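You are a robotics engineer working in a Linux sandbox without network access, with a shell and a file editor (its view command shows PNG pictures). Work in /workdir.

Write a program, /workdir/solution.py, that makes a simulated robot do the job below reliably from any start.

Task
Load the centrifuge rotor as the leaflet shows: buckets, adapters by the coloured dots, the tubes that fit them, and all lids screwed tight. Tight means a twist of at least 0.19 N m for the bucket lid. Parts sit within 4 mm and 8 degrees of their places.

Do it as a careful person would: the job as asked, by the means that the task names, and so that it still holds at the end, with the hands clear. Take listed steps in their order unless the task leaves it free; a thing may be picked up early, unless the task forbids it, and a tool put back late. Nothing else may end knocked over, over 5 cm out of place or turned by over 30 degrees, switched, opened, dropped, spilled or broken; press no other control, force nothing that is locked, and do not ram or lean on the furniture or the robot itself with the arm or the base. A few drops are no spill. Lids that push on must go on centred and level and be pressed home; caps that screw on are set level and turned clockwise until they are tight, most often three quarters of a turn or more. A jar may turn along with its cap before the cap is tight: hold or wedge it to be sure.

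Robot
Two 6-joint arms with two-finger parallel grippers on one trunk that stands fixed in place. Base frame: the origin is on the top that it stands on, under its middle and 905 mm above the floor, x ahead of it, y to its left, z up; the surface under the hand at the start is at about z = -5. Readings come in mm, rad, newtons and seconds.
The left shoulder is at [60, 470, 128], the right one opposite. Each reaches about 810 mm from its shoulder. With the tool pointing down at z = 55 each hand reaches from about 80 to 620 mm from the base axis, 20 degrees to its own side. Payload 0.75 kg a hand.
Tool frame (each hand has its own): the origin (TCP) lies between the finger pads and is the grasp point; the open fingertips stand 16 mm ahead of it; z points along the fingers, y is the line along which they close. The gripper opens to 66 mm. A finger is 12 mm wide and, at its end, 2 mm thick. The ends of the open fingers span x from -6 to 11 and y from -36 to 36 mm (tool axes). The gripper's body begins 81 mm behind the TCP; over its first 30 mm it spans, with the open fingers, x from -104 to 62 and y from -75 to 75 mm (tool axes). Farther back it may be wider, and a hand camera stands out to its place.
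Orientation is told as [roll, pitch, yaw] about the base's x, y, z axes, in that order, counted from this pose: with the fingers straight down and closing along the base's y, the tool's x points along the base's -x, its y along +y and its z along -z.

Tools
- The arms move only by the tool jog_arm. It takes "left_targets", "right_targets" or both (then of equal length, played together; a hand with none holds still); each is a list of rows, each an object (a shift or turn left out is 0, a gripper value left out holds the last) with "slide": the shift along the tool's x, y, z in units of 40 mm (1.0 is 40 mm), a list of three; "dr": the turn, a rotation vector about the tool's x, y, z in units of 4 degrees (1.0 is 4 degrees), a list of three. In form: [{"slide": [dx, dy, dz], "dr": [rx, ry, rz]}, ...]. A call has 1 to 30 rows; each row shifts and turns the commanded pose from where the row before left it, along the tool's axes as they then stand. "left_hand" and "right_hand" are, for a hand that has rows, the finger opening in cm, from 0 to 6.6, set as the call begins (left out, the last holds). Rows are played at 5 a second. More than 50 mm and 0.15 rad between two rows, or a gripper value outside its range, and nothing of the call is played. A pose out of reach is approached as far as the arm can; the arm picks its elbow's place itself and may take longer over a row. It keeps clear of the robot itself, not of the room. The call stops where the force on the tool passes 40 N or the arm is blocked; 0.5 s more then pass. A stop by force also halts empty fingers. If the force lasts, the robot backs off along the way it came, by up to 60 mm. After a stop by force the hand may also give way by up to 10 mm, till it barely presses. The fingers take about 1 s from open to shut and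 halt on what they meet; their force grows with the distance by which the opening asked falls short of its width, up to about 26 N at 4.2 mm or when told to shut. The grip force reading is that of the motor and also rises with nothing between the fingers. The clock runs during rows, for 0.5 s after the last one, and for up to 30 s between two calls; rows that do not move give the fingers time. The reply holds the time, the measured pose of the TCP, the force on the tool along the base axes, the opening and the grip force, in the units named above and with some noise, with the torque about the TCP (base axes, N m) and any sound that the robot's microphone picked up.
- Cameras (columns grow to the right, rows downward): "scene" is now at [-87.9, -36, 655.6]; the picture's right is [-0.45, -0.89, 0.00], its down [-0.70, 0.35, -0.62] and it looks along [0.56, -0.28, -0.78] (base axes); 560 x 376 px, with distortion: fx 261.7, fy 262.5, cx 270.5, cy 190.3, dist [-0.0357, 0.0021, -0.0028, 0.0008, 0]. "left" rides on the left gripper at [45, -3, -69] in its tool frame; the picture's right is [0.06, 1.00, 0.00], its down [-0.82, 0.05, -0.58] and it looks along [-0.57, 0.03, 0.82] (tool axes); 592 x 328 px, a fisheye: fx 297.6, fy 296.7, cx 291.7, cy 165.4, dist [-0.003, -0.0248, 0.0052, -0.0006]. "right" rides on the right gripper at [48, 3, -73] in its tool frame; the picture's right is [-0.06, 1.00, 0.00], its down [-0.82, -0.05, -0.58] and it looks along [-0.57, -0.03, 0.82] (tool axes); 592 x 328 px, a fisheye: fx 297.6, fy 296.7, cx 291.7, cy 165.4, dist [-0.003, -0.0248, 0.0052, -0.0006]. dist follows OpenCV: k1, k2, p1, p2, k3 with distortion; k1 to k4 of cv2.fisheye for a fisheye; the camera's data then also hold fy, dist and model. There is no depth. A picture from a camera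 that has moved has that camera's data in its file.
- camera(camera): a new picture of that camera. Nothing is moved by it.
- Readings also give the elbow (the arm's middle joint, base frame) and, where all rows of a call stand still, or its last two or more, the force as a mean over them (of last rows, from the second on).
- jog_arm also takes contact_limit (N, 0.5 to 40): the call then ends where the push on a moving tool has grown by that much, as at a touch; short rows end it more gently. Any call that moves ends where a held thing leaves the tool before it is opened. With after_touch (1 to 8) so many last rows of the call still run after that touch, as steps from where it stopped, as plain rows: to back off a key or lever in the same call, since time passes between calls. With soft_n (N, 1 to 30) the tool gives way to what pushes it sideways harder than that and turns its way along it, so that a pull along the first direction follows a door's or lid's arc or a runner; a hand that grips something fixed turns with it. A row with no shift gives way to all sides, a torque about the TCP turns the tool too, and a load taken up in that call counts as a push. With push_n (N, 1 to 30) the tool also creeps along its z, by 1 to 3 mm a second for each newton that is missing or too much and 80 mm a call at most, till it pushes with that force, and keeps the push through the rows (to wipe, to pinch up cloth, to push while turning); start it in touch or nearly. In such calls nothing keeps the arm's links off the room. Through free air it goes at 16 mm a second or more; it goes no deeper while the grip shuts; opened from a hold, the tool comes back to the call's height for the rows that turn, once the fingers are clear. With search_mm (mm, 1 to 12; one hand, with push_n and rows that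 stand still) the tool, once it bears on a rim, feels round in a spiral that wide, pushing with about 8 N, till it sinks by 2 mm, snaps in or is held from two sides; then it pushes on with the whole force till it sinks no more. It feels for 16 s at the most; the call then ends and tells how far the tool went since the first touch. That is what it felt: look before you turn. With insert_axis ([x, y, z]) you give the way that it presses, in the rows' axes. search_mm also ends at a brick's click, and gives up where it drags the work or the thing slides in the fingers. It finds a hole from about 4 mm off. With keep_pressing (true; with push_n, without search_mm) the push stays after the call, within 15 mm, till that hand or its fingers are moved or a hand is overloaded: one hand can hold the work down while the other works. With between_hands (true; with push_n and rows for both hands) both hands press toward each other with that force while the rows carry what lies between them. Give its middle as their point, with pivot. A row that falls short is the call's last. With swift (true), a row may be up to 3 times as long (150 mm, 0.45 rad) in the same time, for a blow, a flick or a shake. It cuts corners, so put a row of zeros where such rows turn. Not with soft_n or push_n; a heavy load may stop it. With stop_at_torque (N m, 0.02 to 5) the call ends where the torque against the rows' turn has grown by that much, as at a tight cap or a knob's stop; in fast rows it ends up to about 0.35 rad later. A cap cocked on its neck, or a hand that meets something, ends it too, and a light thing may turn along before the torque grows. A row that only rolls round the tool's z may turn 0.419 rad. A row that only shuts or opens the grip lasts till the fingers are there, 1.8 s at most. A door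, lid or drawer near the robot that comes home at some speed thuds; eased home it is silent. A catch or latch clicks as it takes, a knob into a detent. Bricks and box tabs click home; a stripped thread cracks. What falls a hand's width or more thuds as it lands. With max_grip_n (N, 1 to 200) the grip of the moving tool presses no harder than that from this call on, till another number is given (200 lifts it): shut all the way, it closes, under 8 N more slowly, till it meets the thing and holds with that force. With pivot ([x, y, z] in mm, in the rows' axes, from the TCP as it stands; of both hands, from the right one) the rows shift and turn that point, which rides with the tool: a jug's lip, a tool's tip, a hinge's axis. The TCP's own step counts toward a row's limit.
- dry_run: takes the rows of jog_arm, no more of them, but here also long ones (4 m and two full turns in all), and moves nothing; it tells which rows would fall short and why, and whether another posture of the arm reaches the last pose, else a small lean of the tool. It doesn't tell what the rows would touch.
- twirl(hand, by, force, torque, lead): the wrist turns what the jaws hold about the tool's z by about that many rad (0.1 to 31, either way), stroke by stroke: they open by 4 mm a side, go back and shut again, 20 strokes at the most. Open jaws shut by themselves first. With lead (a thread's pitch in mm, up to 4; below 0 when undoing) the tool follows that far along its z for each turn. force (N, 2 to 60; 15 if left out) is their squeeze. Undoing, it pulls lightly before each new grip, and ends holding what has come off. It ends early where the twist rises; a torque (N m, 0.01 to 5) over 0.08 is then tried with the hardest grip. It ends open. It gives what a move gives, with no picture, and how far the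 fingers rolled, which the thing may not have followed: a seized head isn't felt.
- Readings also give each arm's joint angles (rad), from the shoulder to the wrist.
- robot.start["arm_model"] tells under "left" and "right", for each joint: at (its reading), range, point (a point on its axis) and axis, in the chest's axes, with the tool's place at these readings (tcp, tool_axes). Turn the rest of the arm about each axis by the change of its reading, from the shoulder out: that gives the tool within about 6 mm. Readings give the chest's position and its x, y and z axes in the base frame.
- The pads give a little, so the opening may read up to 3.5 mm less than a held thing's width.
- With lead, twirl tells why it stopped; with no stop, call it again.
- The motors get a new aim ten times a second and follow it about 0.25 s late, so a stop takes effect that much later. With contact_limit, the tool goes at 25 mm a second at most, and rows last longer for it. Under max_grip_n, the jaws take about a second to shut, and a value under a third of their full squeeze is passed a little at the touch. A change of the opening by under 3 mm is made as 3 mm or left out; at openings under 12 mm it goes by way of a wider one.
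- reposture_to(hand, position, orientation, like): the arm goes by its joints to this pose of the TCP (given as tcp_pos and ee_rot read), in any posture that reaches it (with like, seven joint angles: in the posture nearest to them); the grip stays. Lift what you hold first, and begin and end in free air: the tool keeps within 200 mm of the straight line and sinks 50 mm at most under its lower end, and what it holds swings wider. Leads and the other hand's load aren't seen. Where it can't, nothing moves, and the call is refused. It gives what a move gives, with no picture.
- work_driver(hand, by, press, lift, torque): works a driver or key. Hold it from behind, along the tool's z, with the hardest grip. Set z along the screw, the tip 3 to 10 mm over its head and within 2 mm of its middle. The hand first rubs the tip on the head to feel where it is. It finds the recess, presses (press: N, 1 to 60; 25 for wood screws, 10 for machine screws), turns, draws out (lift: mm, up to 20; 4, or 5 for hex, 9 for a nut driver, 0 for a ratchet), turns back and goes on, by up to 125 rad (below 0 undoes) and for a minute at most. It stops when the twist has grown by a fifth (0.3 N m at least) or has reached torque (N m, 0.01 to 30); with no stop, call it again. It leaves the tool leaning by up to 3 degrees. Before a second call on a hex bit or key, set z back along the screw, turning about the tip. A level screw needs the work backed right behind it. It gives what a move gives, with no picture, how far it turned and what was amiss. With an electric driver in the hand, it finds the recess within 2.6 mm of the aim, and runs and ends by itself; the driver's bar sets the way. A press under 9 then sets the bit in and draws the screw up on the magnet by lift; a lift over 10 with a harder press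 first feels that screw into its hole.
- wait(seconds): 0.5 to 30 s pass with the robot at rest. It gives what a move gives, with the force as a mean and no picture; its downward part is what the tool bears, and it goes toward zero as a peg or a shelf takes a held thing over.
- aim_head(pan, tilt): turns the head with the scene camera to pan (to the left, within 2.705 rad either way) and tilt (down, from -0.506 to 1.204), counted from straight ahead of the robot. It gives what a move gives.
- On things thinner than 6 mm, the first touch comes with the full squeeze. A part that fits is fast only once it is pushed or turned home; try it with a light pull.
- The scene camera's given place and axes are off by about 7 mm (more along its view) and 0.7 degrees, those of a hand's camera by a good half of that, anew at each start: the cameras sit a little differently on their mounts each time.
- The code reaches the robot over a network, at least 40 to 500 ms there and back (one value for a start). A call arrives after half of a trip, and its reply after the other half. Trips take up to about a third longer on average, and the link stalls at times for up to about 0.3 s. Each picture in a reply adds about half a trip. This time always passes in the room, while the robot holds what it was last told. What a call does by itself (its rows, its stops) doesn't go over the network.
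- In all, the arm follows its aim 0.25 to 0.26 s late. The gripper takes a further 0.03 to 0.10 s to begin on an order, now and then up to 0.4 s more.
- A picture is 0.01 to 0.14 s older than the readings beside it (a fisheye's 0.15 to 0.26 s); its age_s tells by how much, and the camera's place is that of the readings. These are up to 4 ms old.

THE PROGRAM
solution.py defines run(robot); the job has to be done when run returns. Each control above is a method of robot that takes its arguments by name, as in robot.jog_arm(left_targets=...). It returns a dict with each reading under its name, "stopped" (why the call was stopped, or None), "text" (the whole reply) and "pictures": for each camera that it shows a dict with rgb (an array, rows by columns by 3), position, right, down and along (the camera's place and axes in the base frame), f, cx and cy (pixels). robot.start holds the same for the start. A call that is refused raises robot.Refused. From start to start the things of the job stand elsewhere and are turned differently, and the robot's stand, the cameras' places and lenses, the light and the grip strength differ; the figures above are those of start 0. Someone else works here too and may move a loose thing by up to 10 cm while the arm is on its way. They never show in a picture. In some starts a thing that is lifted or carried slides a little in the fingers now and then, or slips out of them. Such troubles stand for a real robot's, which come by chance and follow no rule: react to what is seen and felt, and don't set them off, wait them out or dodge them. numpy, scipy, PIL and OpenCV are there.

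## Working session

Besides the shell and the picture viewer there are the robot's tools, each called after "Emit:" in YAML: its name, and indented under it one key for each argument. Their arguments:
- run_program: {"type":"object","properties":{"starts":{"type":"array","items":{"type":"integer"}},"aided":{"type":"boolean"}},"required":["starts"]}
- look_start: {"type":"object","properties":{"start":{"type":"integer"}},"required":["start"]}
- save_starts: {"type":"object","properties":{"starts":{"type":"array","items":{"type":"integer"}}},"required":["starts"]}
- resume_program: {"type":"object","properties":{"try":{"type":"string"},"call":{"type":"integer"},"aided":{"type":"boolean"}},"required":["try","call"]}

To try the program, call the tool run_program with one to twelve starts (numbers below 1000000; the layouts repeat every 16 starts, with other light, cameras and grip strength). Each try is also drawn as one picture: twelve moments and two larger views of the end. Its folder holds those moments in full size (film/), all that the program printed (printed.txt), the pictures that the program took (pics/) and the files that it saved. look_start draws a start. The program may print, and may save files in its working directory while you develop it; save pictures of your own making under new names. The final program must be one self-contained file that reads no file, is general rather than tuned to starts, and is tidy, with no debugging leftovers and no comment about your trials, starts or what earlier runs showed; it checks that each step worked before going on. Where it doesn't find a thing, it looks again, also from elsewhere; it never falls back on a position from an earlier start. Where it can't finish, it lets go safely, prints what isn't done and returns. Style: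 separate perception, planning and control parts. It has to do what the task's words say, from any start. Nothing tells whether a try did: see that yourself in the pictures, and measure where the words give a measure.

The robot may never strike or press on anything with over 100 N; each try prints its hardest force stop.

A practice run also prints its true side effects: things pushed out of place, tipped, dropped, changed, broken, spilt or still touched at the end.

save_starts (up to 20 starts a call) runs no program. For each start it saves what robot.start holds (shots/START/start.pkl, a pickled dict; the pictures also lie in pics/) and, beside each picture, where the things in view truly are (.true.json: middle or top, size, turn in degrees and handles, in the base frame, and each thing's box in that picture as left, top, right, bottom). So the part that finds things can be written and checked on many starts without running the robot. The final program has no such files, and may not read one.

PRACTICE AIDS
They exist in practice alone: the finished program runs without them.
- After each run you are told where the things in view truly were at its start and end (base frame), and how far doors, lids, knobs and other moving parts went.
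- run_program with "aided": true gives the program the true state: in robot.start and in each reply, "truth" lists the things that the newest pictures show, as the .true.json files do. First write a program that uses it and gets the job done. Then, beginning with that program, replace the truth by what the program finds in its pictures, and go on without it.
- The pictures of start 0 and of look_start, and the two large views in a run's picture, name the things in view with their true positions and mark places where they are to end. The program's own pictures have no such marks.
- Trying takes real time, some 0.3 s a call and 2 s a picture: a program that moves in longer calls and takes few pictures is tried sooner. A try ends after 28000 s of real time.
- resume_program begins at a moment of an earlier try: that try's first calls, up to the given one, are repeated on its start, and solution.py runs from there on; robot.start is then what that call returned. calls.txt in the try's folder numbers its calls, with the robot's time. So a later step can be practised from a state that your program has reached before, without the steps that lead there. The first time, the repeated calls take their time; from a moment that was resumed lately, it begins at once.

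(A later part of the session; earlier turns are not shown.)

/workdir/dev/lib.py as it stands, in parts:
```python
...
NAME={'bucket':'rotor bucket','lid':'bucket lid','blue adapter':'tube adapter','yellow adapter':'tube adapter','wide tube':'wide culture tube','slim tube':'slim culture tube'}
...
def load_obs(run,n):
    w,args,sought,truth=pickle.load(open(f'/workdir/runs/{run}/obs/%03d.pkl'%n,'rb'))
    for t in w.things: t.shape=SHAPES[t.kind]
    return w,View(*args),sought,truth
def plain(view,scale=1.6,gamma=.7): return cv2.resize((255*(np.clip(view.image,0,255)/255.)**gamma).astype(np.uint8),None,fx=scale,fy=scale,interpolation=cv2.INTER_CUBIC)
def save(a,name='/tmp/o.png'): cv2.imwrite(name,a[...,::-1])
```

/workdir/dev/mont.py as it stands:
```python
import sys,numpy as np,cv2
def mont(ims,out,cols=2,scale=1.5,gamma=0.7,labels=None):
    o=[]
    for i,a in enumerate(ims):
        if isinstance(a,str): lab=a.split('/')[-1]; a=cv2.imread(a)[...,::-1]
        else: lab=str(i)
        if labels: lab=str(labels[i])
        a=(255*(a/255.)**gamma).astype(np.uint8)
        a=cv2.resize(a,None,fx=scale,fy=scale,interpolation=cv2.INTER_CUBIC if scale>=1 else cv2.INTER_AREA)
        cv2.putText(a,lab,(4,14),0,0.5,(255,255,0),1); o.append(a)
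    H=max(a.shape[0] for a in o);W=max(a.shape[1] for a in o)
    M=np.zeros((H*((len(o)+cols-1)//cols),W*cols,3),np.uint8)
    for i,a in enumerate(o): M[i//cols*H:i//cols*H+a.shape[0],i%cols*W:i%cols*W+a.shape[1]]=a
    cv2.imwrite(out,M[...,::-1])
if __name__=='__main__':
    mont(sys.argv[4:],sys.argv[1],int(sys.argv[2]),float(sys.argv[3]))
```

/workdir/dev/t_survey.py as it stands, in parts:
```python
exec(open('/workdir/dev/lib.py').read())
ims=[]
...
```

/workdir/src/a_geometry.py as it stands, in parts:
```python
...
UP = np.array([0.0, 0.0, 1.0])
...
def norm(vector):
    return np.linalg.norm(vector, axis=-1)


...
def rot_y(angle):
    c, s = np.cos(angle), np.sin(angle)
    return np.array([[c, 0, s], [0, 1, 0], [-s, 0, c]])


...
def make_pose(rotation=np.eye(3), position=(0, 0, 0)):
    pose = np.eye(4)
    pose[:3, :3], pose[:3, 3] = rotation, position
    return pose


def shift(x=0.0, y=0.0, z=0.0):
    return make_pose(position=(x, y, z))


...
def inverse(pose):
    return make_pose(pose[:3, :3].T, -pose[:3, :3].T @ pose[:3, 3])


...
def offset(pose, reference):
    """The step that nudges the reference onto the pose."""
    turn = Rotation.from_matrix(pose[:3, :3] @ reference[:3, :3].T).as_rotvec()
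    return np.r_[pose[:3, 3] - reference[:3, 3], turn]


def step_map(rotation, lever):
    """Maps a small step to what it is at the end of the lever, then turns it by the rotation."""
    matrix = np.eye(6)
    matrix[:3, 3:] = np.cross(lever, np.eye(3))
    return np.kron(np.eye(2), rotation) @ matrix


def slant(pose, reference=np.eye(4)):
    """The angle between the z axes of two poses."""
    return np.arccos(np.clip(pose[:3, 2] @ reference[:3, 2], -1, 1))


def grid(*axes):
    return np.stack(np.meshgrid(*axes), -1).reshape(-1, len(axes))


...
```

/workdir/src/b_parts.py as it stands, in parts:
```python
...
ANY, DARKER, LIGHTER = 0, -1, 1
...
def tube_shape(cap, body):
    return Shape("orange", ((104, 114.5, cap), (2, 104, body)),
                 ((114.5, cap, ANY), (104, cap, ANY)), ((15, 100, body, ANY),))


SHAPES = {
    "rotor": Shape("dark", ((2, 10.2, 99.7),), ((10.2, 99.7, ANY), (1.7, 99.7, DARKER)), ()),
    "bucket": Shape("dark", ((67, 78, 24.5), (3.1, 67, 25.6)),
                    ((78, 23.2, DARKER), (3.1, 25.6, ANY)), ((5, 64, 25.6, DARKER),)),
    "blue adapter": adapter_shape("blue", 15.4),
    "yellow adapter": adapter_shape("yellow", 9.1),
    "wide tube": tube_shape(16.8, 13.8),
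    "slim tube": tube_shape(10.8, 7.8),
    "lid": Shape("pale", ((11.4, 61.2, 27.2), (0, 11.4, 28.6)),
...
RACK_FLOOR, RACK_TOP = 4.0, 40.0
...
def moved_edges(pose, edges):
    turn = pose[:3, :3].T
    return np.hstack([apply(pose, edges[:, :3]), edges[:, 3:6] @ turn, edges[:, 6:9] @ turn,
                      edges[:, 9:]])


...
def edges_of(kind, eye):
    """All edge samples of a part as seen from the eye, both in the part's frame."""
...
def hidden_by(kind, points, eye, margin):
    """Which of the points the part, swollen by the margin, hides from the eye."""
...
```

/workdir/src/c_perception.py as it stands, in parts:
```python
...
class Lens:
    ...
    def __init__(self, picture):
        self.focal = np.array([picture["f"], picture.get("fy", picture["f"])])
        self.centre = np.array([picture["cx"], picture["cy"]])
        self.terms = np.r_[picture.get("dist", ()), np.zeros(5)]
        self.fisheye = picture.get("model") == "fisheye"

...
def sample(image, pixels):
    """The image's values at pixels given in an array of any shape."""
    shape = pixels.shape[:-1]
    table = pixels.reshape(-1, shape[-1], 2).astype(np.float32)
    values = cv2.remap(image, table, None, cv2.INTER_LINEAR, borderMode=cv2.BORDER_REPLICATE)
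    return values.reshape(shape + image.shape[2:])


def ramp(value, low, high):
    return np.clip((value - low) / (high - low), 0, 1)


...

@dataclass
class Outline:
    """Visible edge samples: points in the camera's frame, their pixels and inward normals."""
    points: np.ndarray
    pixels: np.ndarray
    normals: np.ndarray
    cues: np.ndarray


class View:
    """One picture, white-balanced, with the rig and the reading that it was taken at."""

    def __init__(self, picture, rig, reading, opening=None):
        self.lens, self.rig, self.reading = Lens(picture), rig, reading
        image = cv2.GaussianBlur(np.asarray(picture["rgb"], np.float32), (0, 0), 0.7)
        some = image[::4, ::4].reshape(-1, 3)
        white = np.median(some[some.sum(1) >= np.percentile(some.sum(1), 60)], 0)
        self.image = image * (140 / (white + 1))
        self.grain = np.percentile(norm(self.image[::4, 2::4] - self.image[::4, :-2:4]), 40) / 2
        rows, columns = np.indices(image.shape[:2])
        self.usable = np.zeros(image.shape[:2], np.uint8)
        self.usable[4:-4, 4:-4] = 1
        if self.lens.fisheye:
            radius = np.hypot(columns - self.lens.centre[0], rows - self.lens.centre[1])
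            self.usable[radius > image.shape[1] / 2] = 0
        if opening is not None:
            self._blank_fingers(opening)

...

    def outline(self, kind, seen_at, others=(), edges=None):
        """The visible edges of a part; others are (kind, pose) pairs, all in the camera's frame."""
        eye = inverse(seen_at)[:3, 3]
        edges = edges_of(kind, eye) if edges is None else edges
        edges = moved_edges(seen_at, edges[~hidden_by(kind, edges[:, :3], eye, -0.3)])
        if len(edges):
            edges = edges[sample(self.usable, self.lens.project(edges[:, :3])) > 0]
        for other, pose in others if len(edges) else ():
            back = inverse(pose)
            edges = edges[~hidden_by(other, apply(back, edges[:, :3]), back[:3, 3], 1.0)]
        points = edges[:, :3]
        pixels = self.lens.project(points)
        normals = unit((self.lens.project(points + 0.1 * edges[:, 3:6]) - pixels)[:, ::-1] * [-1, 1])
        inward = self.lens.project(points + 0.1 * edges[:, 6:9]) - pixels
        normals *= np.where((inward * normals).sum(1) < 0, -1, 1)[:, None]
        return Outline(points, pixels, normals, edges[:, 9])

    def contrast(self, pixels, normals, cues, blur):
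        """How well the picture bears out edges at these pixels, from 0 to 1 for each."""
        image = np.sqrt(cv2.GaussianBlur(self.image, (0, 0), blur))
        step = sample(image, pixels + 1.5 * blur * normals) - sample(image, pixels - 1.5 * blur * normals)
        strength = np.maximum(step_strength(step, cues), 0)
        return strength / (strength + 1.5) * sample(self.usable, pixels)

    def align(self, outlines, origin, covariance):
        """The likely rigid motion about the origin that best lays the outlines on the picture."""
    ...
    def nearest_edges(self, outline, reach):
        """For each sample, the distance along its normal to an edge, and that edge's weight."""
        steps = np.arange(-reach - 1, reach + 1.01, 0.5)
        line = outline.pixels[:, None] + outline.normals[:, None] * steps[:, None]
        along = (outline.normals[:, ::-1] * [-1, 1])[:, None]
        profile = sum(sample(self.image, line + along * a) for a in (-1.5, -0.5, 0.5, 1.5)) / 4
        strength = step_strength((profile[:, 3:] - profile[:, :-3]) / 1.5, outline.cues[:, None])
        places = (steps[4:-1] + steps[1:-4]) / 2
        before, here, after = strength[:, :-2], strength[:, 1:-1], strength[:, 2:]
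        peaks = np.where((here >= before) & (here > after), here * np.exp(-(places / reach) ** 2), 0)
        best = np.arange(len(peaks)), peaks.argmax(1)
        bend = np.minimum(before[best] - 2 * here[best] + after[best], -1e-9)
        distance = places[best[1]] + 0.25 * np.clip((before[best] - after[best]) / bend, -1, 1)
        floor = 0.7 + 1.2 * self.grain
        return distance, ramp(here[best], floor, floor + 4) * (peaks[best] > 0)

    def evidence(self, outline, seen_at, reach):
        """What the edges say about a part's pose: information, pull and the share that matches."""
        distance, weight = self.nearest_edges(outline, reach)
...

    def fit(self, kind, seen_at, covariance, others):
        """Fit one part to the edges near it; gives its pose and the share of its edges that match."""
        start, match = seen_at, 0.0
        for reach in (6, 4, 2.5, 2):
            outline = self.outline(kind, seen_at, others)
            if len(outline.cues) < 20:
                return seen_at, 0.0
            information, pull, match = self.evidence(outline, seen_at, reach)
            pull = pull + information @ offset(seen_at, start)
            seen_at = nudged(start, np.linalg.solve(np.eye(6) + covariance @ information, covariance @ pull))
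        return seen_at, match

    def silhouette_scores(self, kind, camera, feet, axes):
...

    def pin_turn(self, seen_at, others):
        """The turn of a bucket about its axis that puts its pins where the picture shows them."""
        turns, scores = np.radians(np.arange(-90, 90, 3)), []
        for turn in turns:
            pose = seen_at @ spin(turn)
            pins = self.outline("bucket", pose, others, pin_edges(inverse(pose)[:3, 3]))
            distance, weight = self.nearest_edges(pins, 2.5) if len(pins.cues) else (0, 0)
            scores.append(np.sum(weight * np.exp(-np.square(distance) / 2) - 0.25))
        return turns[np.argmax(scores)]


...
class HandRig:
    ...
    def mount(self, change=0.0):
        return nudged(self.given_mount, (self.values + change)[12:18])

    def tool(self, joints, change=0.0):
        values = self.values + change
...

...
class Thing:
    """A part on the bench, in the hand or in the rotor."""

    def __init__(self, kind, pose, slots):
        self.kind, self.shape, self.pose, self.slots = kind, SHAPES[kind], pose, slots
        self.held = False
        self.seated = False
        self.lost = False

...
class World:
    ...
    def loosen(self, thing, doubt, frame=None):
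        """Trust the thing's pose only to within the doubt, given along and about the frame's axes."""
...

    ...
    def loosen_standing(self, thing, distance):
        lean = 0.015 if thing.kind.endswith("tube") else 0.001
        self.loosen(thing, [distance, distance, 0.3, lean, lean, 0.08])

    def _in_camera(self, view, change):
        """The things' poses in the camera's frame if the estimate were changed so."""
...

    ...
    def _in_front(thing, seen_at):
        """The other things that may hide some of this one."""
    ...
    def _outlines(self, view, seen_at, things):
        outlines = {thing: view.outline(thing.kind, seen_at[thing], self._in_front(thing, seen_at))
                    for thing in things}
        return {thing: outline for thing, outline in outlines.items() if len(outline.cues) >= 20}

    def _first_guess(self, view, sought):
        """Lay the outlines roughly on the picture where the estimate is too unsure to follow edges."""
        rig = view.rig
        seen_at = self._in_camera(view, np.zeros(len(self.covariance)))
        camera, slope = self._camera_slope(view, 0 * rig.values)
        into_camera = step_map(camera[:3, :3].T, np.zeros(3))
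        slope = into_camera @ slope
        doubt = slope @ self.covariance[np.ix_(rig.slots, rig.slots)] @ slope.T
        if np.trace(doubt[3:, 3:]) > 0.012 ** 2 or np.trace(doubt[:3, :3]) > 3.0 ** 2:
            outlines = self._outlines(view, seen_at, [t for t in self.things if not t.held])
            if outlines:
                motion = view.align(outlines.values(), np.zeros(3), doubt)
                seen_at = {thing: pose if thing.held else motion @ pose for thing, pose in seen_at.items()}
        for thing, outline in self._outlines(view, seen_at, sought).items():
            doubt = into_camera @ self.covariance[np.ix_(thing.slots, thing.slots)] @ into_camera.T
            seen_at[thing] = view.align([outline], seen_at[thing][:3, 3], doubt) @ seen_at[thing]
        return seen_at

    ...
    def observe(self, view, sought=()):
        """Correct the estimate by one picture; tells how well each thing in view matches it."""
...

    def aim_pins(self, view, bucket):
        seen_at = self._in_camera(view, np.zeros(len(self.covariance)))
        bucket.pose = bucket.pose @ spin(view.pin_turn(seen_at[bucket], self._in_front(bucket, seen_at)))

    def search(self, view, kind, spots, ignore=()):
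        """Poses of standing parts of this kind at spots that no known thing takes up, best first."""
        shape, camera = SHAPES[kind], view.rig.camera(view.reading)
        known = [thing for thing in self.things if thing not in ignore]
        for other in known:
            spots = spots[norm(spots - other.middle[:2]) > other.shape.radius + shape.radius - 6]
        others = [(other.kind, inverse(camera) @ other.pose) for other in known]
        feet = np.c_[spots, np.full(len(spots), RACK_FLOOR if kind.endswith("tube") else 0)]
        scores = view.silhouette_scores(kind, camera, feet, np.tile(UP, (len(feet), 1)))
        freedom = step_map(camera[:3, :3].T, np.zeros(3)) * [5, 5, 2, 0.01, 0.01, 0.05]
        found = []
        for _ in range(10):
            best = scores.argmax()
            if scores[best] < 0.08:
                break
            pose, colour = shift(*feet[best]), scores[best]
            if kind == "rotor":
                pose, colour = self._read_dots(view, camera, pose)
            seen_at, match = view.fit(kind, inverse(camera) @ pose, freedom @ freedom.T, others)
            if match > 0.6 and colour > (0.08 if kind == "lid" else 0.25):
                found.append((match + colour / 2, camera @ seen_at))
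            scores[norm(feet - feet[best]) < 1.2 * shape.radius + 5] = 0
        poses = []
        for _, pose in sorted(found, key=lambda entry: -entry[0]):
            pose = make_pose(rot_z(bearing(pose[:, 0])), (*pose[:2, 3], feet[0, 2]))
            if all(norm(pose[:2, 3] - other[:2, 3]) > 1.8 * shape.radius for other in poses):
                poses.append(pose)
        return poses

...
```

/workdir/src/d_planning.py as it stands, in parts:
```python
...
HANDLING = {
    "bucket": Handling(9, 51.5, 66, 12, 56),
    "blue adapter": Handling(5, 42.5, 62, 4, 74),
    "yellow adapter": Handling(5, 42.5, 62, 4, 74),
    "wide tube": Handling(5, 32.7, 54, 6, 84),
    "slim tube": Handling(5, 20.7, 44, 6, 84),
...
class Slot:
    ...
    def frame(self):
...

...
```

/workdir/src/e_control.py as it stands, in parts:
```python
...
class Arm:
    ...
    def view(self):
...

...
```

View /tmp/o.png

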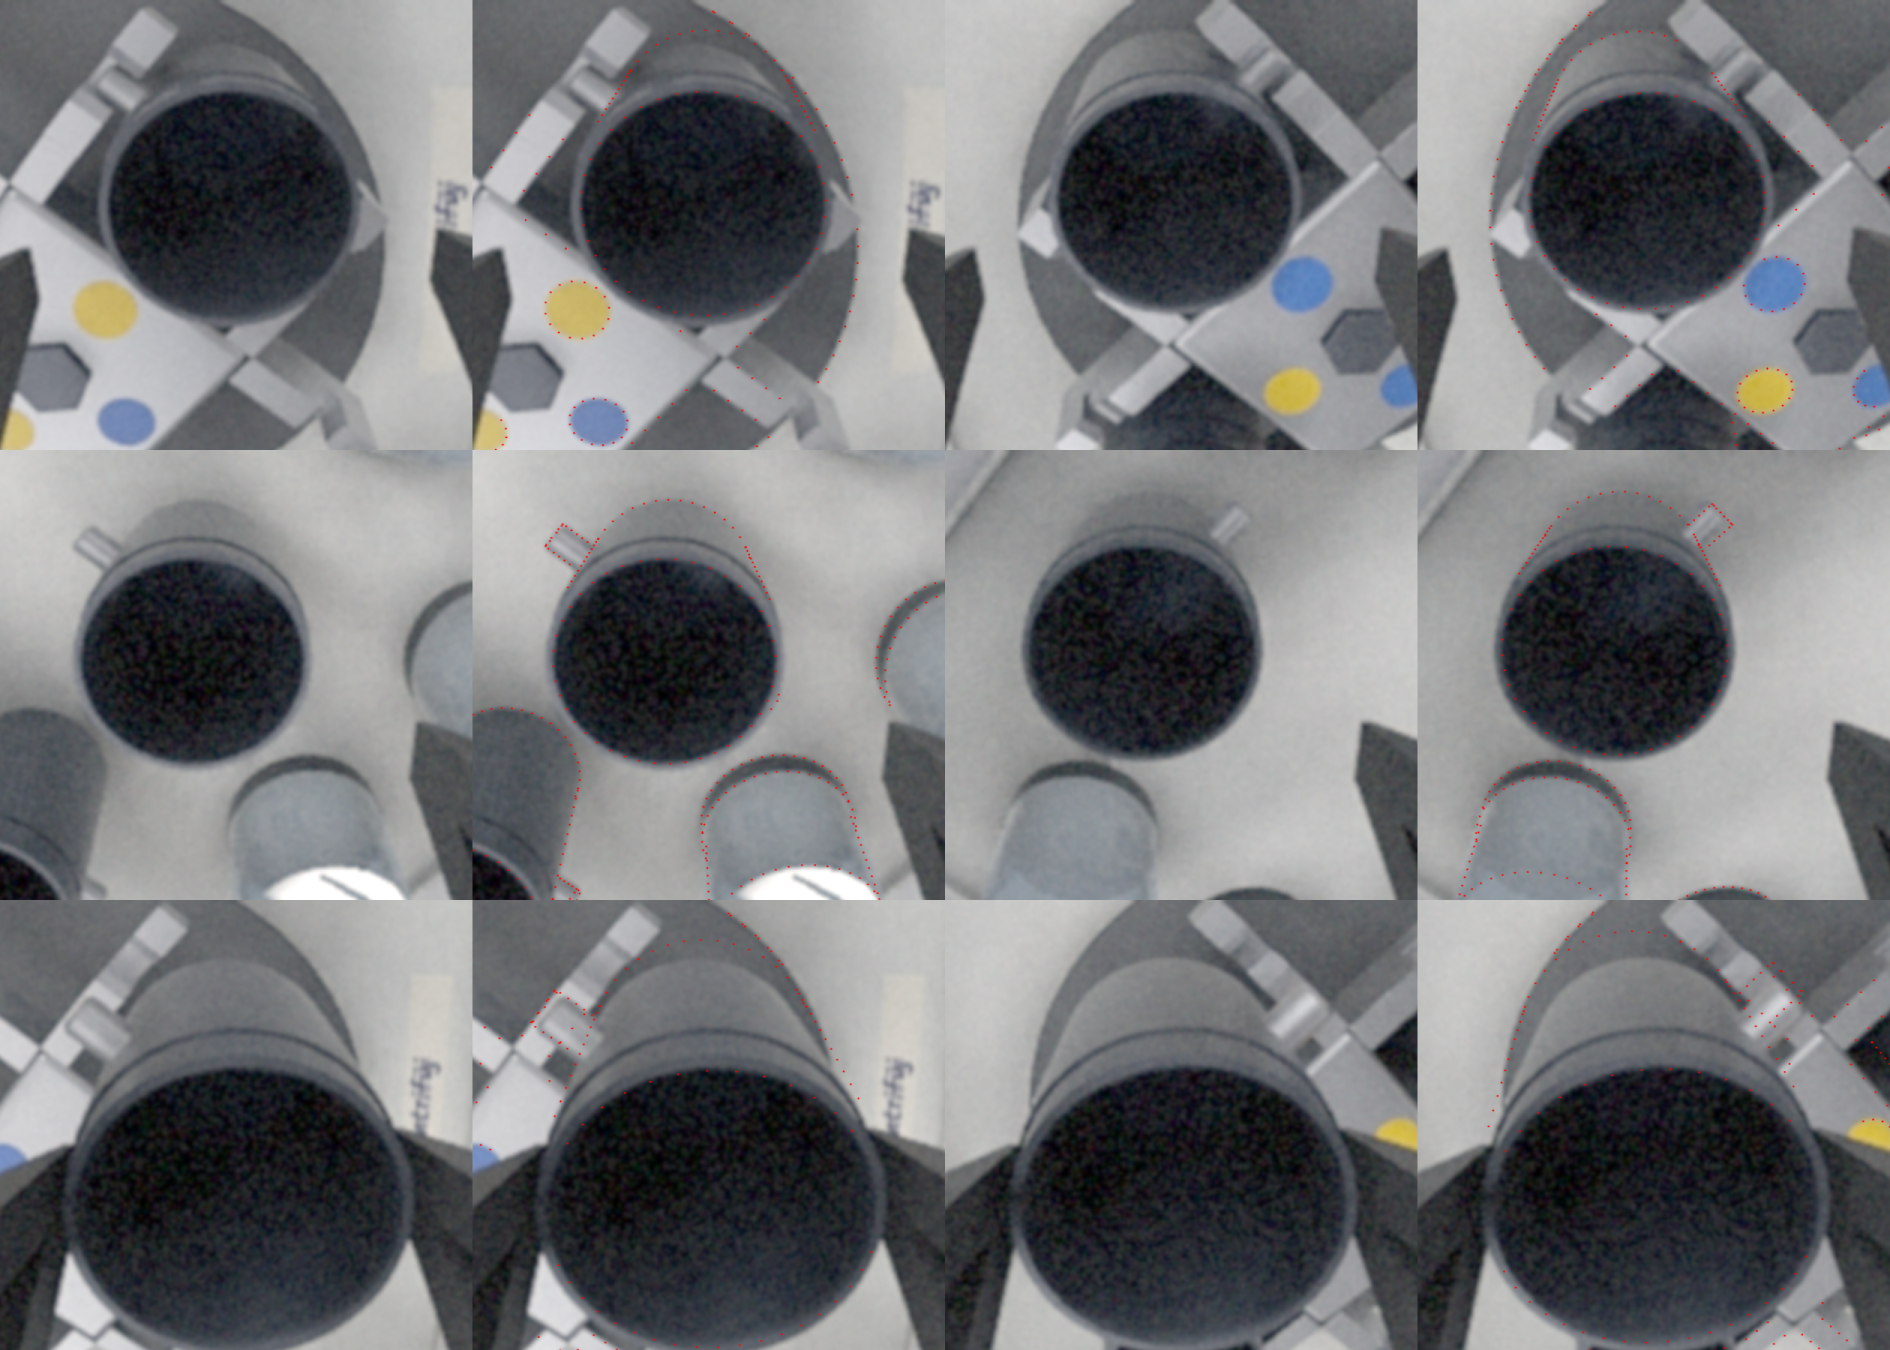

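```bash
cd /workdir && cp -r src src_v1 && python3 - <<'E'
import re
def sub(f,a,b,n=1):
    s=open(f).read();assert s.count(a)>=1,(f,a);open(f,'w').write(s.replace(a,b) if n==0 else s.replace(a,b,n))
B='src/b_parts.py';C='src/c_perception.py'
sub(B,'''((104, 114.5, cap), (2, 104, body)),
                 ((114.5, cap, ANY), (104, cap, ANY)), ((15, 100, body, ANY),))''','''((104, 114.5, cap), (0.3, 104, body)),
                 ((114.5, cap, ANY), (104, cap, ANY), (0.3, body, ANY)), ((5, 100, body, ANY),))''')
sub(B,'tube_shape(16.8, 13.8)','tube_shape(16.8, 14.1)');sub(B,'tube_shape(10.8, 7.8)','tube_shape(10.8, 8.1)')
sub(B,'((5, 64, 25.6, DARKER),)','((5, 64, 25.6, ANY),)')
sub(C,'''class View:
    """One picture''','''@dataclass
class Fit:
    """A part's pose in the camera's frame, and how many of how many edge samples bear it out."""
    seen_at: np.ndarray
    match: float = 0.0
    count: int = 0

    @property
    def support(self):
        return self.count * (self.match - 0.45)


class View:
    """One picture''')
sub(C,'''        rows, columns = np.indices(image.shape[:2])
''','''        self.blurred = {}
        rows, columns = np.indices(image.shape[:2])
''')
sub(C,'''    def outline(self, kind, seen_at, others=(), edges=None):
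        """The visible edges of a part; others are (kind, pose) pairs, all in the camera's frame."""
        eye = inverse(seen_at)[:3, 3]
        edges = edges_of(kind, eye) if edges is None else edges
        edges = moved_edges(seen_at, edges[~hidden_by(kind, edges[:, :3], eye, -0.3)])''','''    def outline(self, thing, seen_at, others=(), edges=None):
        """The visible edges of a thing; others are (kind, pose) pairs, all in the camera's frame."""
        eye = inverse(seen_at)[:3, 3]
        edges = edges_of(thing.kind, eye) if edges is None else edges
        edges = edges[(edges[:, 2] >= thing.sunk) & ~hidden_by(thing.kind, edges[:, :3], eye, -0.3)]
        edges = moved_edges(seen_at, edges)''')
sub(C,'''        image = np.sqrt(cv2.GaussianBlur(self.image, (0, 0), blur))
''','''        if blur not in self.blurred:
            self.blurred[blur] = np.sqrt(cv2.GaussianBlur(self.image, (0, 0), blur))
        image = self.blurred[blur]
''')
sub(C,'''        floor = 0.7 + 1.2 * self.grain
        return distance, ramp(here[best], floor, floor + 4) * (peaks[best] > 0)''','''        floor = 0.7 + 1.2 * self.grain
        found = outline.pixels + outline.normals * distance[:, None]
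        askew = norm(sample(self.image, found + 1.5 * along[:, 0]) - sample(self.image, found - 1.5 * along[:, 0]))
        parallel = ramp(askew / 3 / (np.abs(here[best]) + floor), 0.5, 0.25)
        return distance, ramp(here[best], floor, floor + 3) * parallel * (peaks[best] > 0)''')
sub(C,'''    def fit(self, kind, seen_at, covariance, others):
        """Fit one part to the edges near it; gives its pose and the share of its edges that match."""
        start, match = seen_at, 0.0
        for reach in (6, 4, 2.5, 2):
            outline = self.outline(kind, seen_at, others)
            if len(outline.cues) < 20:
                return seen_at, 0.0''','''    def fit(self, thing, seen_at, covariance, others):
        """Fit one thing to the edges near it."""
        start = seen_at
        for reach in (6, 4, 2.5, 2):
            outline = self.outline(thing, seen_at, others)
            if len(outline.cues) < 20:
                return Fit(start)''')
sub(C,"        return seen_at, match\n","        return Fit(seen_at, match, len(outline.cues))\n")
sub(C,'def pin_turn(self, seen_at, others):','def pin_turn(self, bucket, seen_at, others):')
sub(C,'self.outline("bucket", pose,','self.outline(bucket, pose,')
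sub(C,"        return turns[np.argmax(scores)]","        return turns[np.argmax(scores - np.minimum(10 * np.abs(turns), 1.5))]")
sub(C,'view.pin_turn(seen_at[bucket], self._in_front(bucket, seen_at)))','view.pin_turn(bucket, seen_at[bucket], self._in_front(bucket, seen_at)))')
sub(C,'''    def __init__(self, kind, pose, slots):
        self.kind, self.shape, self.pose, self.slots = kind, SHAPES[kind], pose, slots
''','''    def __init__(self, kind, pose=None, slots=None):
        self.kind, self.shape, self.pose, self.slots = kind, SHAPES[kind], pose, slots
        self.is_tube = kind.endswith("tube")
        self.sunk = (RACK_TOP - RACK_FLOOR) * self.is_tube      # how much of its lower end is out of sight
''')
sub(C,'lean = 0.015 if thing.kind.endswith("tube") else 0.001','lean = 0.006 if thing.is_tube else 0.001')
sub(C,'view.outline(thing.kind, seen_at[thing], self._in_front','view.outline(thing, seen_at[thing], self._in_front')
sub(C,'''            seen_at[thing] = view.align([outline], seen_at[thing][:3, 3], doubt) @ seen_at[thing]
        return seen_at''','''            guesses = (seen_at[thing], view.align([outline], seen_at[thing][:3, 3], doubt) @ seen_at[thing])
            near, far = (view.fit(thing, guess, doubt, self._in_front(thing, seen_at)) for guess in guesses)
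            seen_at[thing] = (far if far.support > near.support + 3 else near).seen_at
        return seen_at''')
sub(C,'''    def aim_pins(self''','''    def reconsider(self, view, things, motions):
        """Move the things by one of the motions if the last then fits the picture clearly better."""
        thing, camera = things[-1], view.rig.camera(view.reading)
        seen_at = self._in_camera(view, np.zeros(len(self.covariance)))
        others = self._in_front(thing, {t: pose for t, pose in seen_at.items() if t not in things[:-1]})
        others = [] if thing.held else others
        guesses = [inverse(camera) @ motion @ thing.pose for motion in motions]
        outlines = [view.outline(thing, guess, others) for guess in guesses]
        scores = [np.sum(view.contrast(o.pixels, o.normals, o.cues, 2.0) - 0.2) if len(o.cues) else 0
                  for o in outlines]

        def fitted(guess):
            freedom = step_map(guess[:3, :3], -UP * thing.shape.height) * [1.5, 1.5, 2, 0.02, 0.02, 0.02]
            return view.fit(thing, guess, freedom @ freedom.T, others)

        best = max((fitted(guesses[index]) for index in np.argsort(scores)[-6:]), key=lambda fit: fit.support)
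        if best.support < max(fitted(seen_at[thing]).support, 0) + 10:
            return False
        motion = camera @ best.seen_at @ inverse(thing.pose)
        for moved in things:
            moved.pose = motion @ moved.pose
        return True

    def aim_pins(self''')
sub(C,'''            seen_at, match = view.fit(kind, inverse(camera) @ pose, freedom @ freedom.T, others)
            if match > 0.6 and colour > (0.08 if kind == "lid" else 0.25):
                found.append((match + colour / 2, camera @ seen_at))''','''            fit = view.fit(Thing(kind), inverse(camera) @ pose, freedom @ freedom.T, others)
            if fit.match > 0.5 and colour > (0.08 if kind == "lid" else 0.25):
                found.append((fit.match + colour / 2, camera @ fit.seen_at))''')
sub('dev/lib.py','for t in w.things: t.shape=SHAPES[t.kind]','''for t in w.things:
        t.shape=SHAPES[t.kind];t.is_tube=t.kind.endswith('tube')
        if not hasattr(t,'sunk'): t.sunk=0 if t.held else HANDLING[t.kind].mouth if t.seated else 36*t.is_tube''')
E
cat dev/t_survey.py
cat > dev/t_hand.py <<'E'
"""replay in-hand looks of runs with the present perception"""
exec(open('/workdir/dev/lib.py').read())
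def slips(tool):
    pads=tool@shift(2,0,9)
    return [shift(z=-d)@pads@make_pose(rot_y(a),(x,0,0))@inverse(pads) for a,d,x in grid(np.radians(np.arange(-60,61,3)),[-3,0,3,6,10],[0])]
for run in sys.argv[1:]:
  for f in sorted(glob.glob(f'/workdir/runs/{run}/obs/*.pkl')):
    n=int(f[-7:-4]);w,v,sought,T=load_obs(run,n)
    if not(sought and sought[0].held): continue
    t=sought[0];tool=v.rig.tool(v.reading);b=inverse(v.rig.camera(v.reading))@t.pose;t0=time.time()
    w.loosen(t,[.7,1,2,.012,.012,.02],tool@shift(2,0,9));m=w.observe(v,[t]).get(t,0);tool=v.rig.tool(v.reading)
    r=w.reconsider(v,[t],slips(tool))
    if r: w.loosen(t,[.7,1,2,.012,.012,.02],tool@shift(2,0,9));m=w.observe(v,[t]).get(t,0)
    M=v.rig.mount();d=offset(M@inverse(v.rig.camera(v.reading))@t.pose,M@b)
    x=min([x for x in T if x['name']==NAME[t.kind]],key=lambda x:norm(t.middle-x['centre']))
    print(run,n,t.kind,'m %.2f'%m,'WIDE'*r,d[:3].round(1),np.degrees(d[3:]).round(1),'tilt %.1f/%s'%(np.degrees(slant(t.pose)),x['tilt']),(t.middle-x['centre']).round(1),'%.1fs'%(time.time()-t0))
E
python3 dev/t_hand.py 013_start0 013_start3
```

```text
exec(open('/workdir/dev/lib.py').read())
ims=[]
for s in [int(a) for a in sys.argv[1:]] or [0,1,2,3,4,5,6,7,8,10,11,12,13,14,15]:
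    d=pickle.load(open(f'/workdir/shots/{s}/start.pkl','rb'));T=truth_of(s);t0=time.time()
    head=HeadRig();w=World([head]);p=d['pictures']['scene'];v=View(p,head,given(p));out=survey0(w,v)
    t1=time.time();m=w.observe(v);t2=time.time()
    for t in w.of_kind('bucket'): w.aim_pins(v,t)
    E=np.array([min((t.middle-x['centre'] for x in T if x['name']==NAME[t.kind]),key=norm) for t in w.things[1:]])
    print(s,out,'max',norm(E-np.median(E,0)).max().round(1),'yaw',(np.degrees(bearing(w.things[0].pose[:,0]))+45-T[0]['yaw']).round(1),np.array([np.degrees(bearing(t.pose[:,0]))-T[0]['yaw'] for t in w.of_kind('bucket')]).round(),'min match %.2f'%min(m.values()),'%.1f %.1f %.1f'%(t1-t0,t2-t1,time.time()-t2))
    ims.append(overlay(v,w,2.5)[200:850,200:1150])
mont(ims[:4],'/workdir/tmp/a.png',2,1,1)
013_start0 16 bucket m 0.76  [-0.3  0.  -0.3] [ 0.2 -0.2 -0.7] tilt 0.4/0 [11.7 -1.6  1.4] 0.3s
013_start0 17 bucket m 0.78 WIDE [ 0.3  0.4 -0. ] [-0.2  0.2  0.7] tilt 0.1/0 [12.8 -1.6  1. ] 0.4s
013_start0 18 bucket m 0.77 WIDE [-6.4 -1.9 -5. ] [ 1.4 -6.4  0.4] tilt 6.8/7 [12.1 -2.   3.2] 0.4s
013_start0 24 bucket m 0.81  [-0.3  0.2 -0.7] [-0.5 -0.1  0.1] tilt 0.4/0 [11.8 -0.9  1.7] 0.3s
013_start0 25 bucket m 0.75  [ 0.3  0.  -0.2] [-0.1  0.1 -1.5] tilt 0.3/0 [13.  -1.5  1.2] 0.3s
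013_start0 31 bucket m 0.81  [ 0.  -0.2 -1.9] [ 0.  -0.2 -0.1] tilt 0.3/0 [13.  -0.4  2.6] 0.3s
013_start0 32 bucket m 0.84  [ 0.4 -0.1  1.3] [0.1 0.4 0.1] tilt 0.4/0 [13.6 -1.6  1.6] 0.3s
013_start0 33 bucket m 0.60  [-5.1  1.7  1.5] [-1.3 -3.1 -2.6] tilt 3.4/5 [14.1 -2.1  1.5] 0.3s
013_start0 39 bucket m 0.80  [-0.2  0.1 -0.1] [-0.6 -0.2 -1.2] tilt 0.2/0 [11.3 -0.9  2.3] 0.3s
013_start0 40 bucket m 0.73  [ 0.1 -0.1 -0.8] [-0.1 -0.1 -0.3] tilt 0.4/0 [12.7 -1.7  2.7] 0.3s
013_start0 44 yellow adapter m 0.76  [-0.2 -0.  -0.4] [ 1.  -0.4  0. ] tilt 0.8/1 [15.4 -1.2  0.5] 0.2s
013_start0 45 yellow adapter m 0.76  [ 0.4  0.  -0.5] [0.4 0.3 0. ] tilt 0.6/1 [13.2 -0.5  0.9] 0.2s
013_start0 46 yellow adapter m 0.76  [ 0.   0.  -0.2] [0.1 0.  0. ] tilt 0.2/0 [12.3 -1.1  0.8] 0.2s
013_start0 50 blue adapter m 0.73  [-0.5 -0.1 -0.1] [ 0.9 -0.2 -0. ] tilt 1.0/1 [14.9 -1.2  1. ] 0.2s
013_start0 51 blue adapter m 0.70  [ 0.4  0.1 -0.2] [ 0.3  0.2 -0. ] tilt 0.7/1 [13.9 -0.9  1.1] 0.2s
013_start0 52 blue adapter m 0.68  [ 0.  -0.  -0.1] [ 0.2 -0.  -0. ] tilt 0.6/1 [13.5 -0.7  1.1] 0.2s
013_start0 56 yellow adapter m 0.78  [-0.2  0.1 -0.8] [ 0.6 -0.3  0. ] tilt 0.6/1 [15.6 -2.3  1.8] 0.2s
013_start0 57 yellow adapter m 0.75  [ 0.5 -0.1 -0.3] [0.3 0.2 0. ] tilt 4.1/4 [14.  -1.5  1.5] 0.2s
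013_start0 61 blue adapter m 0.75  [-0. -0.  0.] [ 0.2 -0.1 -0. ] tilt 0.2/0 [15.  -0.5  1.2] 0.2s
013_start0 62 blue adapter m 0.69  [ 0.4 -0.  -0.2] [ 0.1  0.2 -0. ] tilt 0.1/0 [13.2 -1.6  1.7] 0.2s
013_start0 63 blue adapter m 0.69  [ 0.  -0.1 -0.1] [ 0.1 -0.  -0. ] tilt 0.4/1 [13.5 -2.3  1.7] 0.2s
013_start0 67 wide tube m 0.66  [ 0.9 -0.3 -0.7] [ 0.1  0.3 -0. ] tilt 1.4/0 [14.3 -1.2  1.2] 0.2s
013_start0 68 wide tube m 0.77 WIDE [14.6 -0.7  1.3] [0.4 8.  0.2] tilt 7.6/9 [14.   0.2  1.9] 0.4s
013_start0 69 wide tube m 0.57  [ 1.4 -0.1  0. ] [0.1 0.6 0. ] tilt 0.6/11 [20.3  3.8  2.2] 0.2s
013_start0 70 wide tube m 0.58  [-1.8 -1.7 -0. ] [ 0.7 -0.8  0.4] tilt 1.6/16 [26.7  5.8 -0.6] 0.2s
013_start0 71 wide tube m 0.21  [ 0.  0. -0.] [-0.  0. -0.] tilt 0.4/47 [ 44.1  19.7 -15.5] 0.2s
013_start3 16 bucket m 0.78  [-0.1 -0.2 -0.5] [ 0.1 -0.2  0.2] tilt 0.4/0 [-3.   2.7 -2.9] 0.3s
013_start3 17 bucket m 0.76  [ 0.3  0.4 -0.2] [-0.3  0.2  0.4] tilt 0.3/0 [-3.6  2.1 -2.5] 0.3s
013_start3 23 bucket m 0.86  [ 0.2 -0.2 -0.3] [-0.1 -0.   0.1] tilt 0.2/0 [-3.3  3.  -2.5] 0.3s
013_start3 24 bucket m 0.87  [ 0.3  0.  -0.1] [-0.1  0.2  0.5] tilt 0.1/0 [-3.2  3.  -3.2] 0.3s
013_start3 30 bucket m 0.81  [-0.1 -0.4 -1.8] [ 0.2 -0.3 -0.4] tilt 0.3/0 [-2.8  3.  -1.3] 0.3s
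013_start3 31 bucket m 0.76  [ 0.4 -0.   1.2] [-0.   0.4  0.5] tilt 0.5/0 [-2.8  3.  -3.1] 0.3s
013_start3 32 bucket m 0.76 WIDE [-12.8   0.1  -1.5] [ -0.1 -11.1   0.4] tilt 11.3/11 [-2.9  2.7 -3.4] 0.4s
013_start3 38 bucket m 0.81  [ 0.  -0.2 -1.9] [ 0.9 -0.2 -0.4] tilt 0.9/1 [-2.4  2.7 -1.7] 0.3s
013_start3 39 bucket m 0.74  [ 0.3  0.  -0.5] [0.2 0.1 1.7] tilt 0.2/0 [-3.   1.9 -0.6] 0.3s
013_start3 40 bucket m 0.73  [ 0.1 -0.  -0.1] [0.  0.  0.2] tilt 0.0/0 [-2.6  2.2 -1.3] 0.3s
013_start3 41 bucket m 0.78  [ 0.  -0.1 -0.1] [ 0.1 -0.   0.1] tilt 0.0/0 [-3.1  1.8 -1.4] 0.3s
013_start3 45 yellow adapter m 0.77  [ 0.1 -0.1  0.3] [-0.  0.  0.] tilt 0.3/0 [-2.   2.6 -3.3] 0.2s
013_start3 46 yellow adapter m 0.73  [ 0.3  0.  -0.1] [-0.1  0.2  0. ] tilt 0.2/0 [-3.6  3.  -3.9] 0.2s
013_start3 50 blue adapter m 0.68  [-0.2 -0.1 -0.9] [-1.  -0.2 -0. ] tilt 1.1/1 [-1.5  2.4 -2.9] 0.2s
013_start3 51 blue adapter m 0.65  [ 0.3 -0.1  0.1] [-0.2  0.2 -0. ] tilt 1.4/2 [-2.7  2.7 -2.8] 0.2s
013_start3 52 blue adapter m 0.67  [-0.1  0.1  0. ] [-0.2 -0.1  0. ] tilt 1.2/1 [-2.9  3.5 -2.8] 0.2s
013_start3 56 blue adapter m 0.72  [-0.2 -0.   0.1] [ 0.4 -0.1 -0. ] tilt 0.6/1 [-1.4  2.8 -3.5] 0.2s
013_start3 57 blue adapter m 0.68  [ 0.4  0.1 -0.1] [0.1 0.2 0. ] tilt 0.1/0 [-3.   2.4 -3.4] 0.2s
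013_start3 58 blue adapter m 0.67  [ 0.   0.  -0.1] [ 0.  0. -0.] tilt 0.3/0 [-3.3  2.4 -2.9] 0.2s
013_start3 59 blue adapter m 0.68  [ 0.1 -0.1 -0.1] [ 0.1  0.  -0. ] tilt 0.3/0 [-2.6  2.2 -2.8] 0.2s
013_start3 63 yellow adapter m 0.71  [-0.3 -0.4 -0.2] [-0.7 -0.2 -0. ] tilt 0.7/1 [-1.4  2.9 -3.2] 0.2s
013_start3 64 yellow adapter m 0.69  [ 0.5 -0.  -0.3] [-0.3  0.3 -0. ] tilt 0.7/1 [-3.1  2.3 -3.1] 0.3s
013_start3 65 yellow adapter m 0.70  [ 0.1  0.  -0.1] [-0.3  0.1 -0. ] tilt 0.6/1 [-3.3  2.5 -2.1] 0.3s
013_start3 69 slim tube m 0.70  [ 1.8  0.8 -0.1] [-0.   0.9 -0. ] tilt 1.9/1 [-2.3  4.4 -3.3] 0.2s
013_start3 70 slim tube m 0.75  [ 4.6 -0.2 -0.1] [0.2 2.2 0.1] tilt 1.5/4 [-0.8  3.7 -3.1] 0.2s
013_start3 71 slim tube m 0.71  [ 3.3  1.3 -0. ] [-0.5  1.6  0. ] tilt 1.0/3 [-1.5  3.2 -2.8] 0.2s
013_start3 75 wide tube m 0.81  [-3.2 -0.2  0.4] [ 0.4 -1.5  0. ] tilt 1.7/0 [-0.5  1.5 -3.5] 0.2s
013_start3 76 wide tube m 0.68  [-2.5 -1.3 -0.9] [ 0.7 -1.4  0.4] tilt 1.9/13 [ 9.2  6.6 -4.4] 0.3s
013_start3 77 wide tube m 0.76 WIDE [ 88.4   2.4 -18.1] [-1.3 49.1  0.6] tilt 48.6/47 [-4.2  0.5  0.6] 0.4s
013_start3 78 wide tube m 0.26  [ 0. -0.  0.] [-0.  0. -0.] tilt 0.6/47 [ 29.1  13.4 -23.8] 0.3s
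013_start3 79 wide tube m 0.26  [ 0. -0.  0.] [ 0.  0. -0.] tilt 0.6/48 [ 28.6  14.3 -23.6] 0.3s
013_start3 80 wide tube m 0.32  [-1.   0.8 -0.2] [-0.3 -0.4 -0.3] tilt 0.8/50 [ 29.1  14.9 -24.2] 0.3s
```

```bash
cd /workdir && cat >> dev/lib.py <<'E'
def hits(view,world,things,scale=3,gamma=.7):
    a=plain(view,scale,gamma);s=world._in_camera(view,np.zeros(len(world.covariance)))
    for t,o in world._outlines(view,s,things).items():
        d,w=view.nearest_edges(o,2)
        for p,dd,ww in zip(o.pixels,d,w):
            k=ww*(abs(dd)<1.3);cv2.circle(a,tuple(np.round(((p+.5)*scale-.5)*16).astype(int).tolist()),22,(int(255*(1-k)),int(255*k),int(255*(ww<.5))),-1,cv2.LINE_AA,4)
    return a
E
cat > /tmp/t2.py <<'E'
exec(open('/workdir/dev/lib.py').read())
R=[]
for r,n in [('013_start0',67),('013_start3',69),('013_start3',75),('013_start0',44),('013_start0',51),('013_start0',25),('013_start0',69),('013_start3',76)]:
    w,v,sought,T=load_obs(r,n);t=sought[0];tool=v.rig.tool(v.reading);w.loosen(t,[.7,1,2,.012,.012,.02],tool@shift(2,0,9));w.observe(v,sought)
    R.append(hits(v,w,[t],3.2)[0:760,720:1200])
save(np.vstack([np.hstack(R[i:i+4]) for i in (0,4)]))
E
python3 /tmp/t2.py
```

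```text
(no output)
```

View /tmp/o.png

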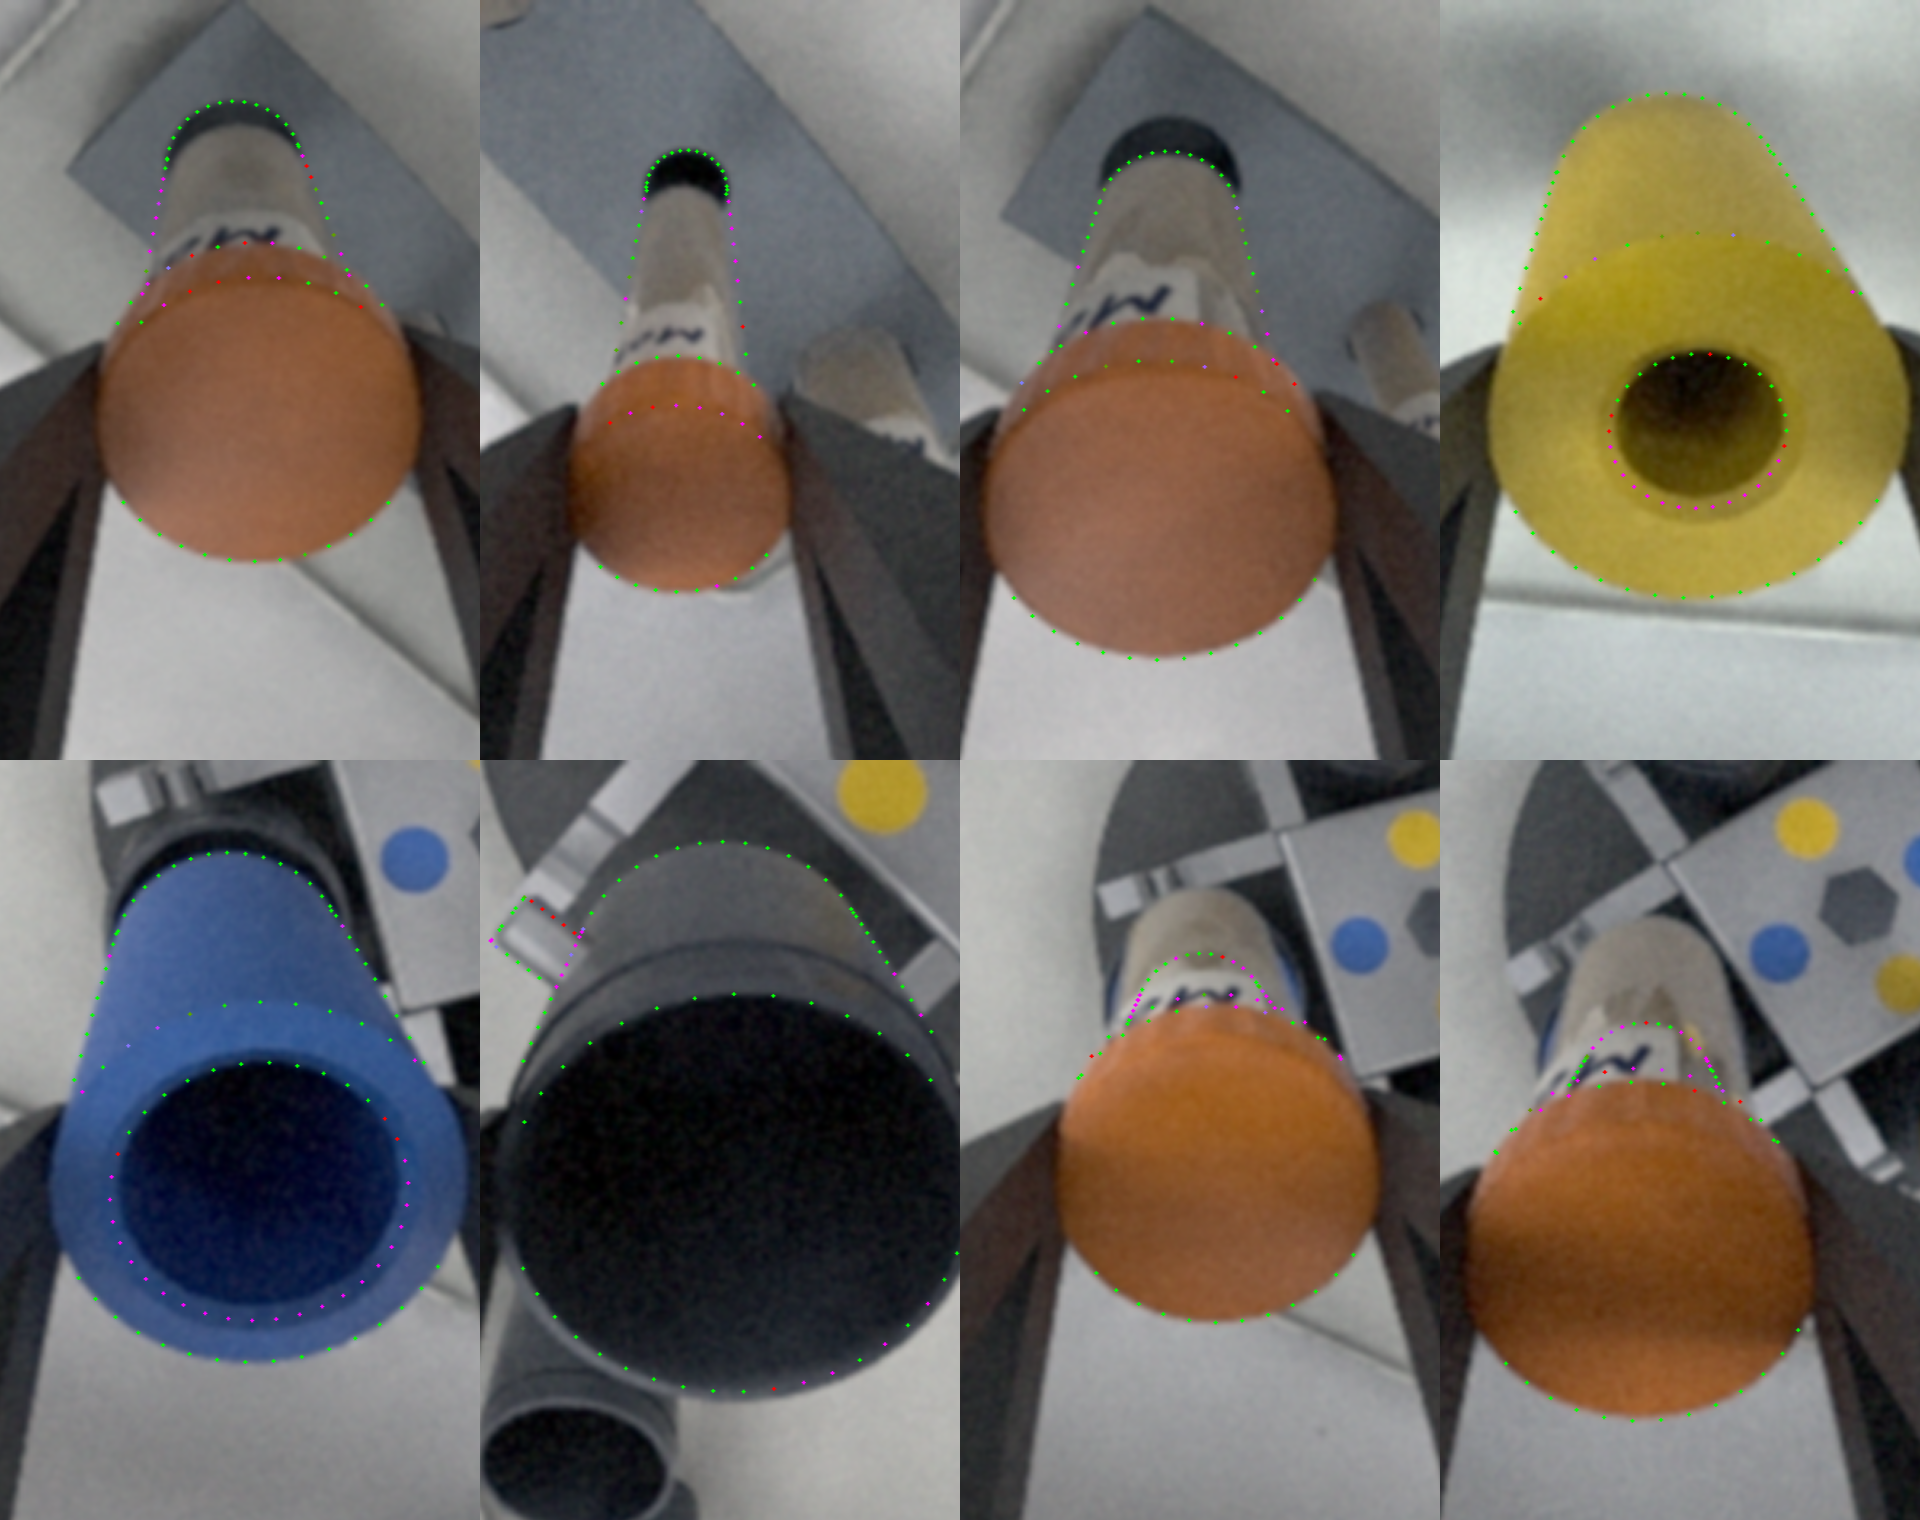

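```bash
cd /workdir && ls runs/013_start0 runs/013_start0/film runs/013_start3/film; python3 -c "
from PIL import Image;import glob
for f in sorted(glob.glob('runs/013_start0/film/*'))[-3:]+glob.glob('runs/013_start0/*.png'): 
    try: print(f,Image.open(f).size)
    except Exception as e: print(f)"
```

```text
runs/013_start0:
calls.txt
film
film.png
log.pkl
obs
pics
printed.txt
solution.py
state
trace.txt

runs/013_start0/film:
00_0s.png
01_24s.png
02_48s.png
03_76s.png
04_100s.png
05_122s.png
06_154s.png
07_184s.png
08_234s.png
09_293s.png
10_345s.png
11_418s.png

runs/013_start3/film:
00_0s.png
01_24s.png
02_56s.png
03_76s.png
04_105s.png
05_132s.png
06_171s.png
07_216s.png
08_272s.png
09_321s.png
10_400s.png
11_490s.png
runs/013_start0/film/09_293s.png (640, 400)
runs/013_start0/film/10_345s.png (640, 400)
runs/013_start0/film/11_418s.png (640, 400)
runs/013_start0/film.png (1280, 1000)
```

```bash
cd /workdir && python3 -c "
from PIL import Image
a=Image.open('runs/013_start0/film.png').crop((0,600,1280,1000)).resize((1920,600),Image.LANCZOS);b=Image.open('runs/013_start3/film.png').crop((0,600,1280,1000)).resize((1920,600),Image.LANCZOS)
c=Image.new('RGB',(1920,1200));c.paste(a,(0,0));c.paste(b,(0,600));c.save('/tmp/o.png')"
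```

```text
(no output)
```

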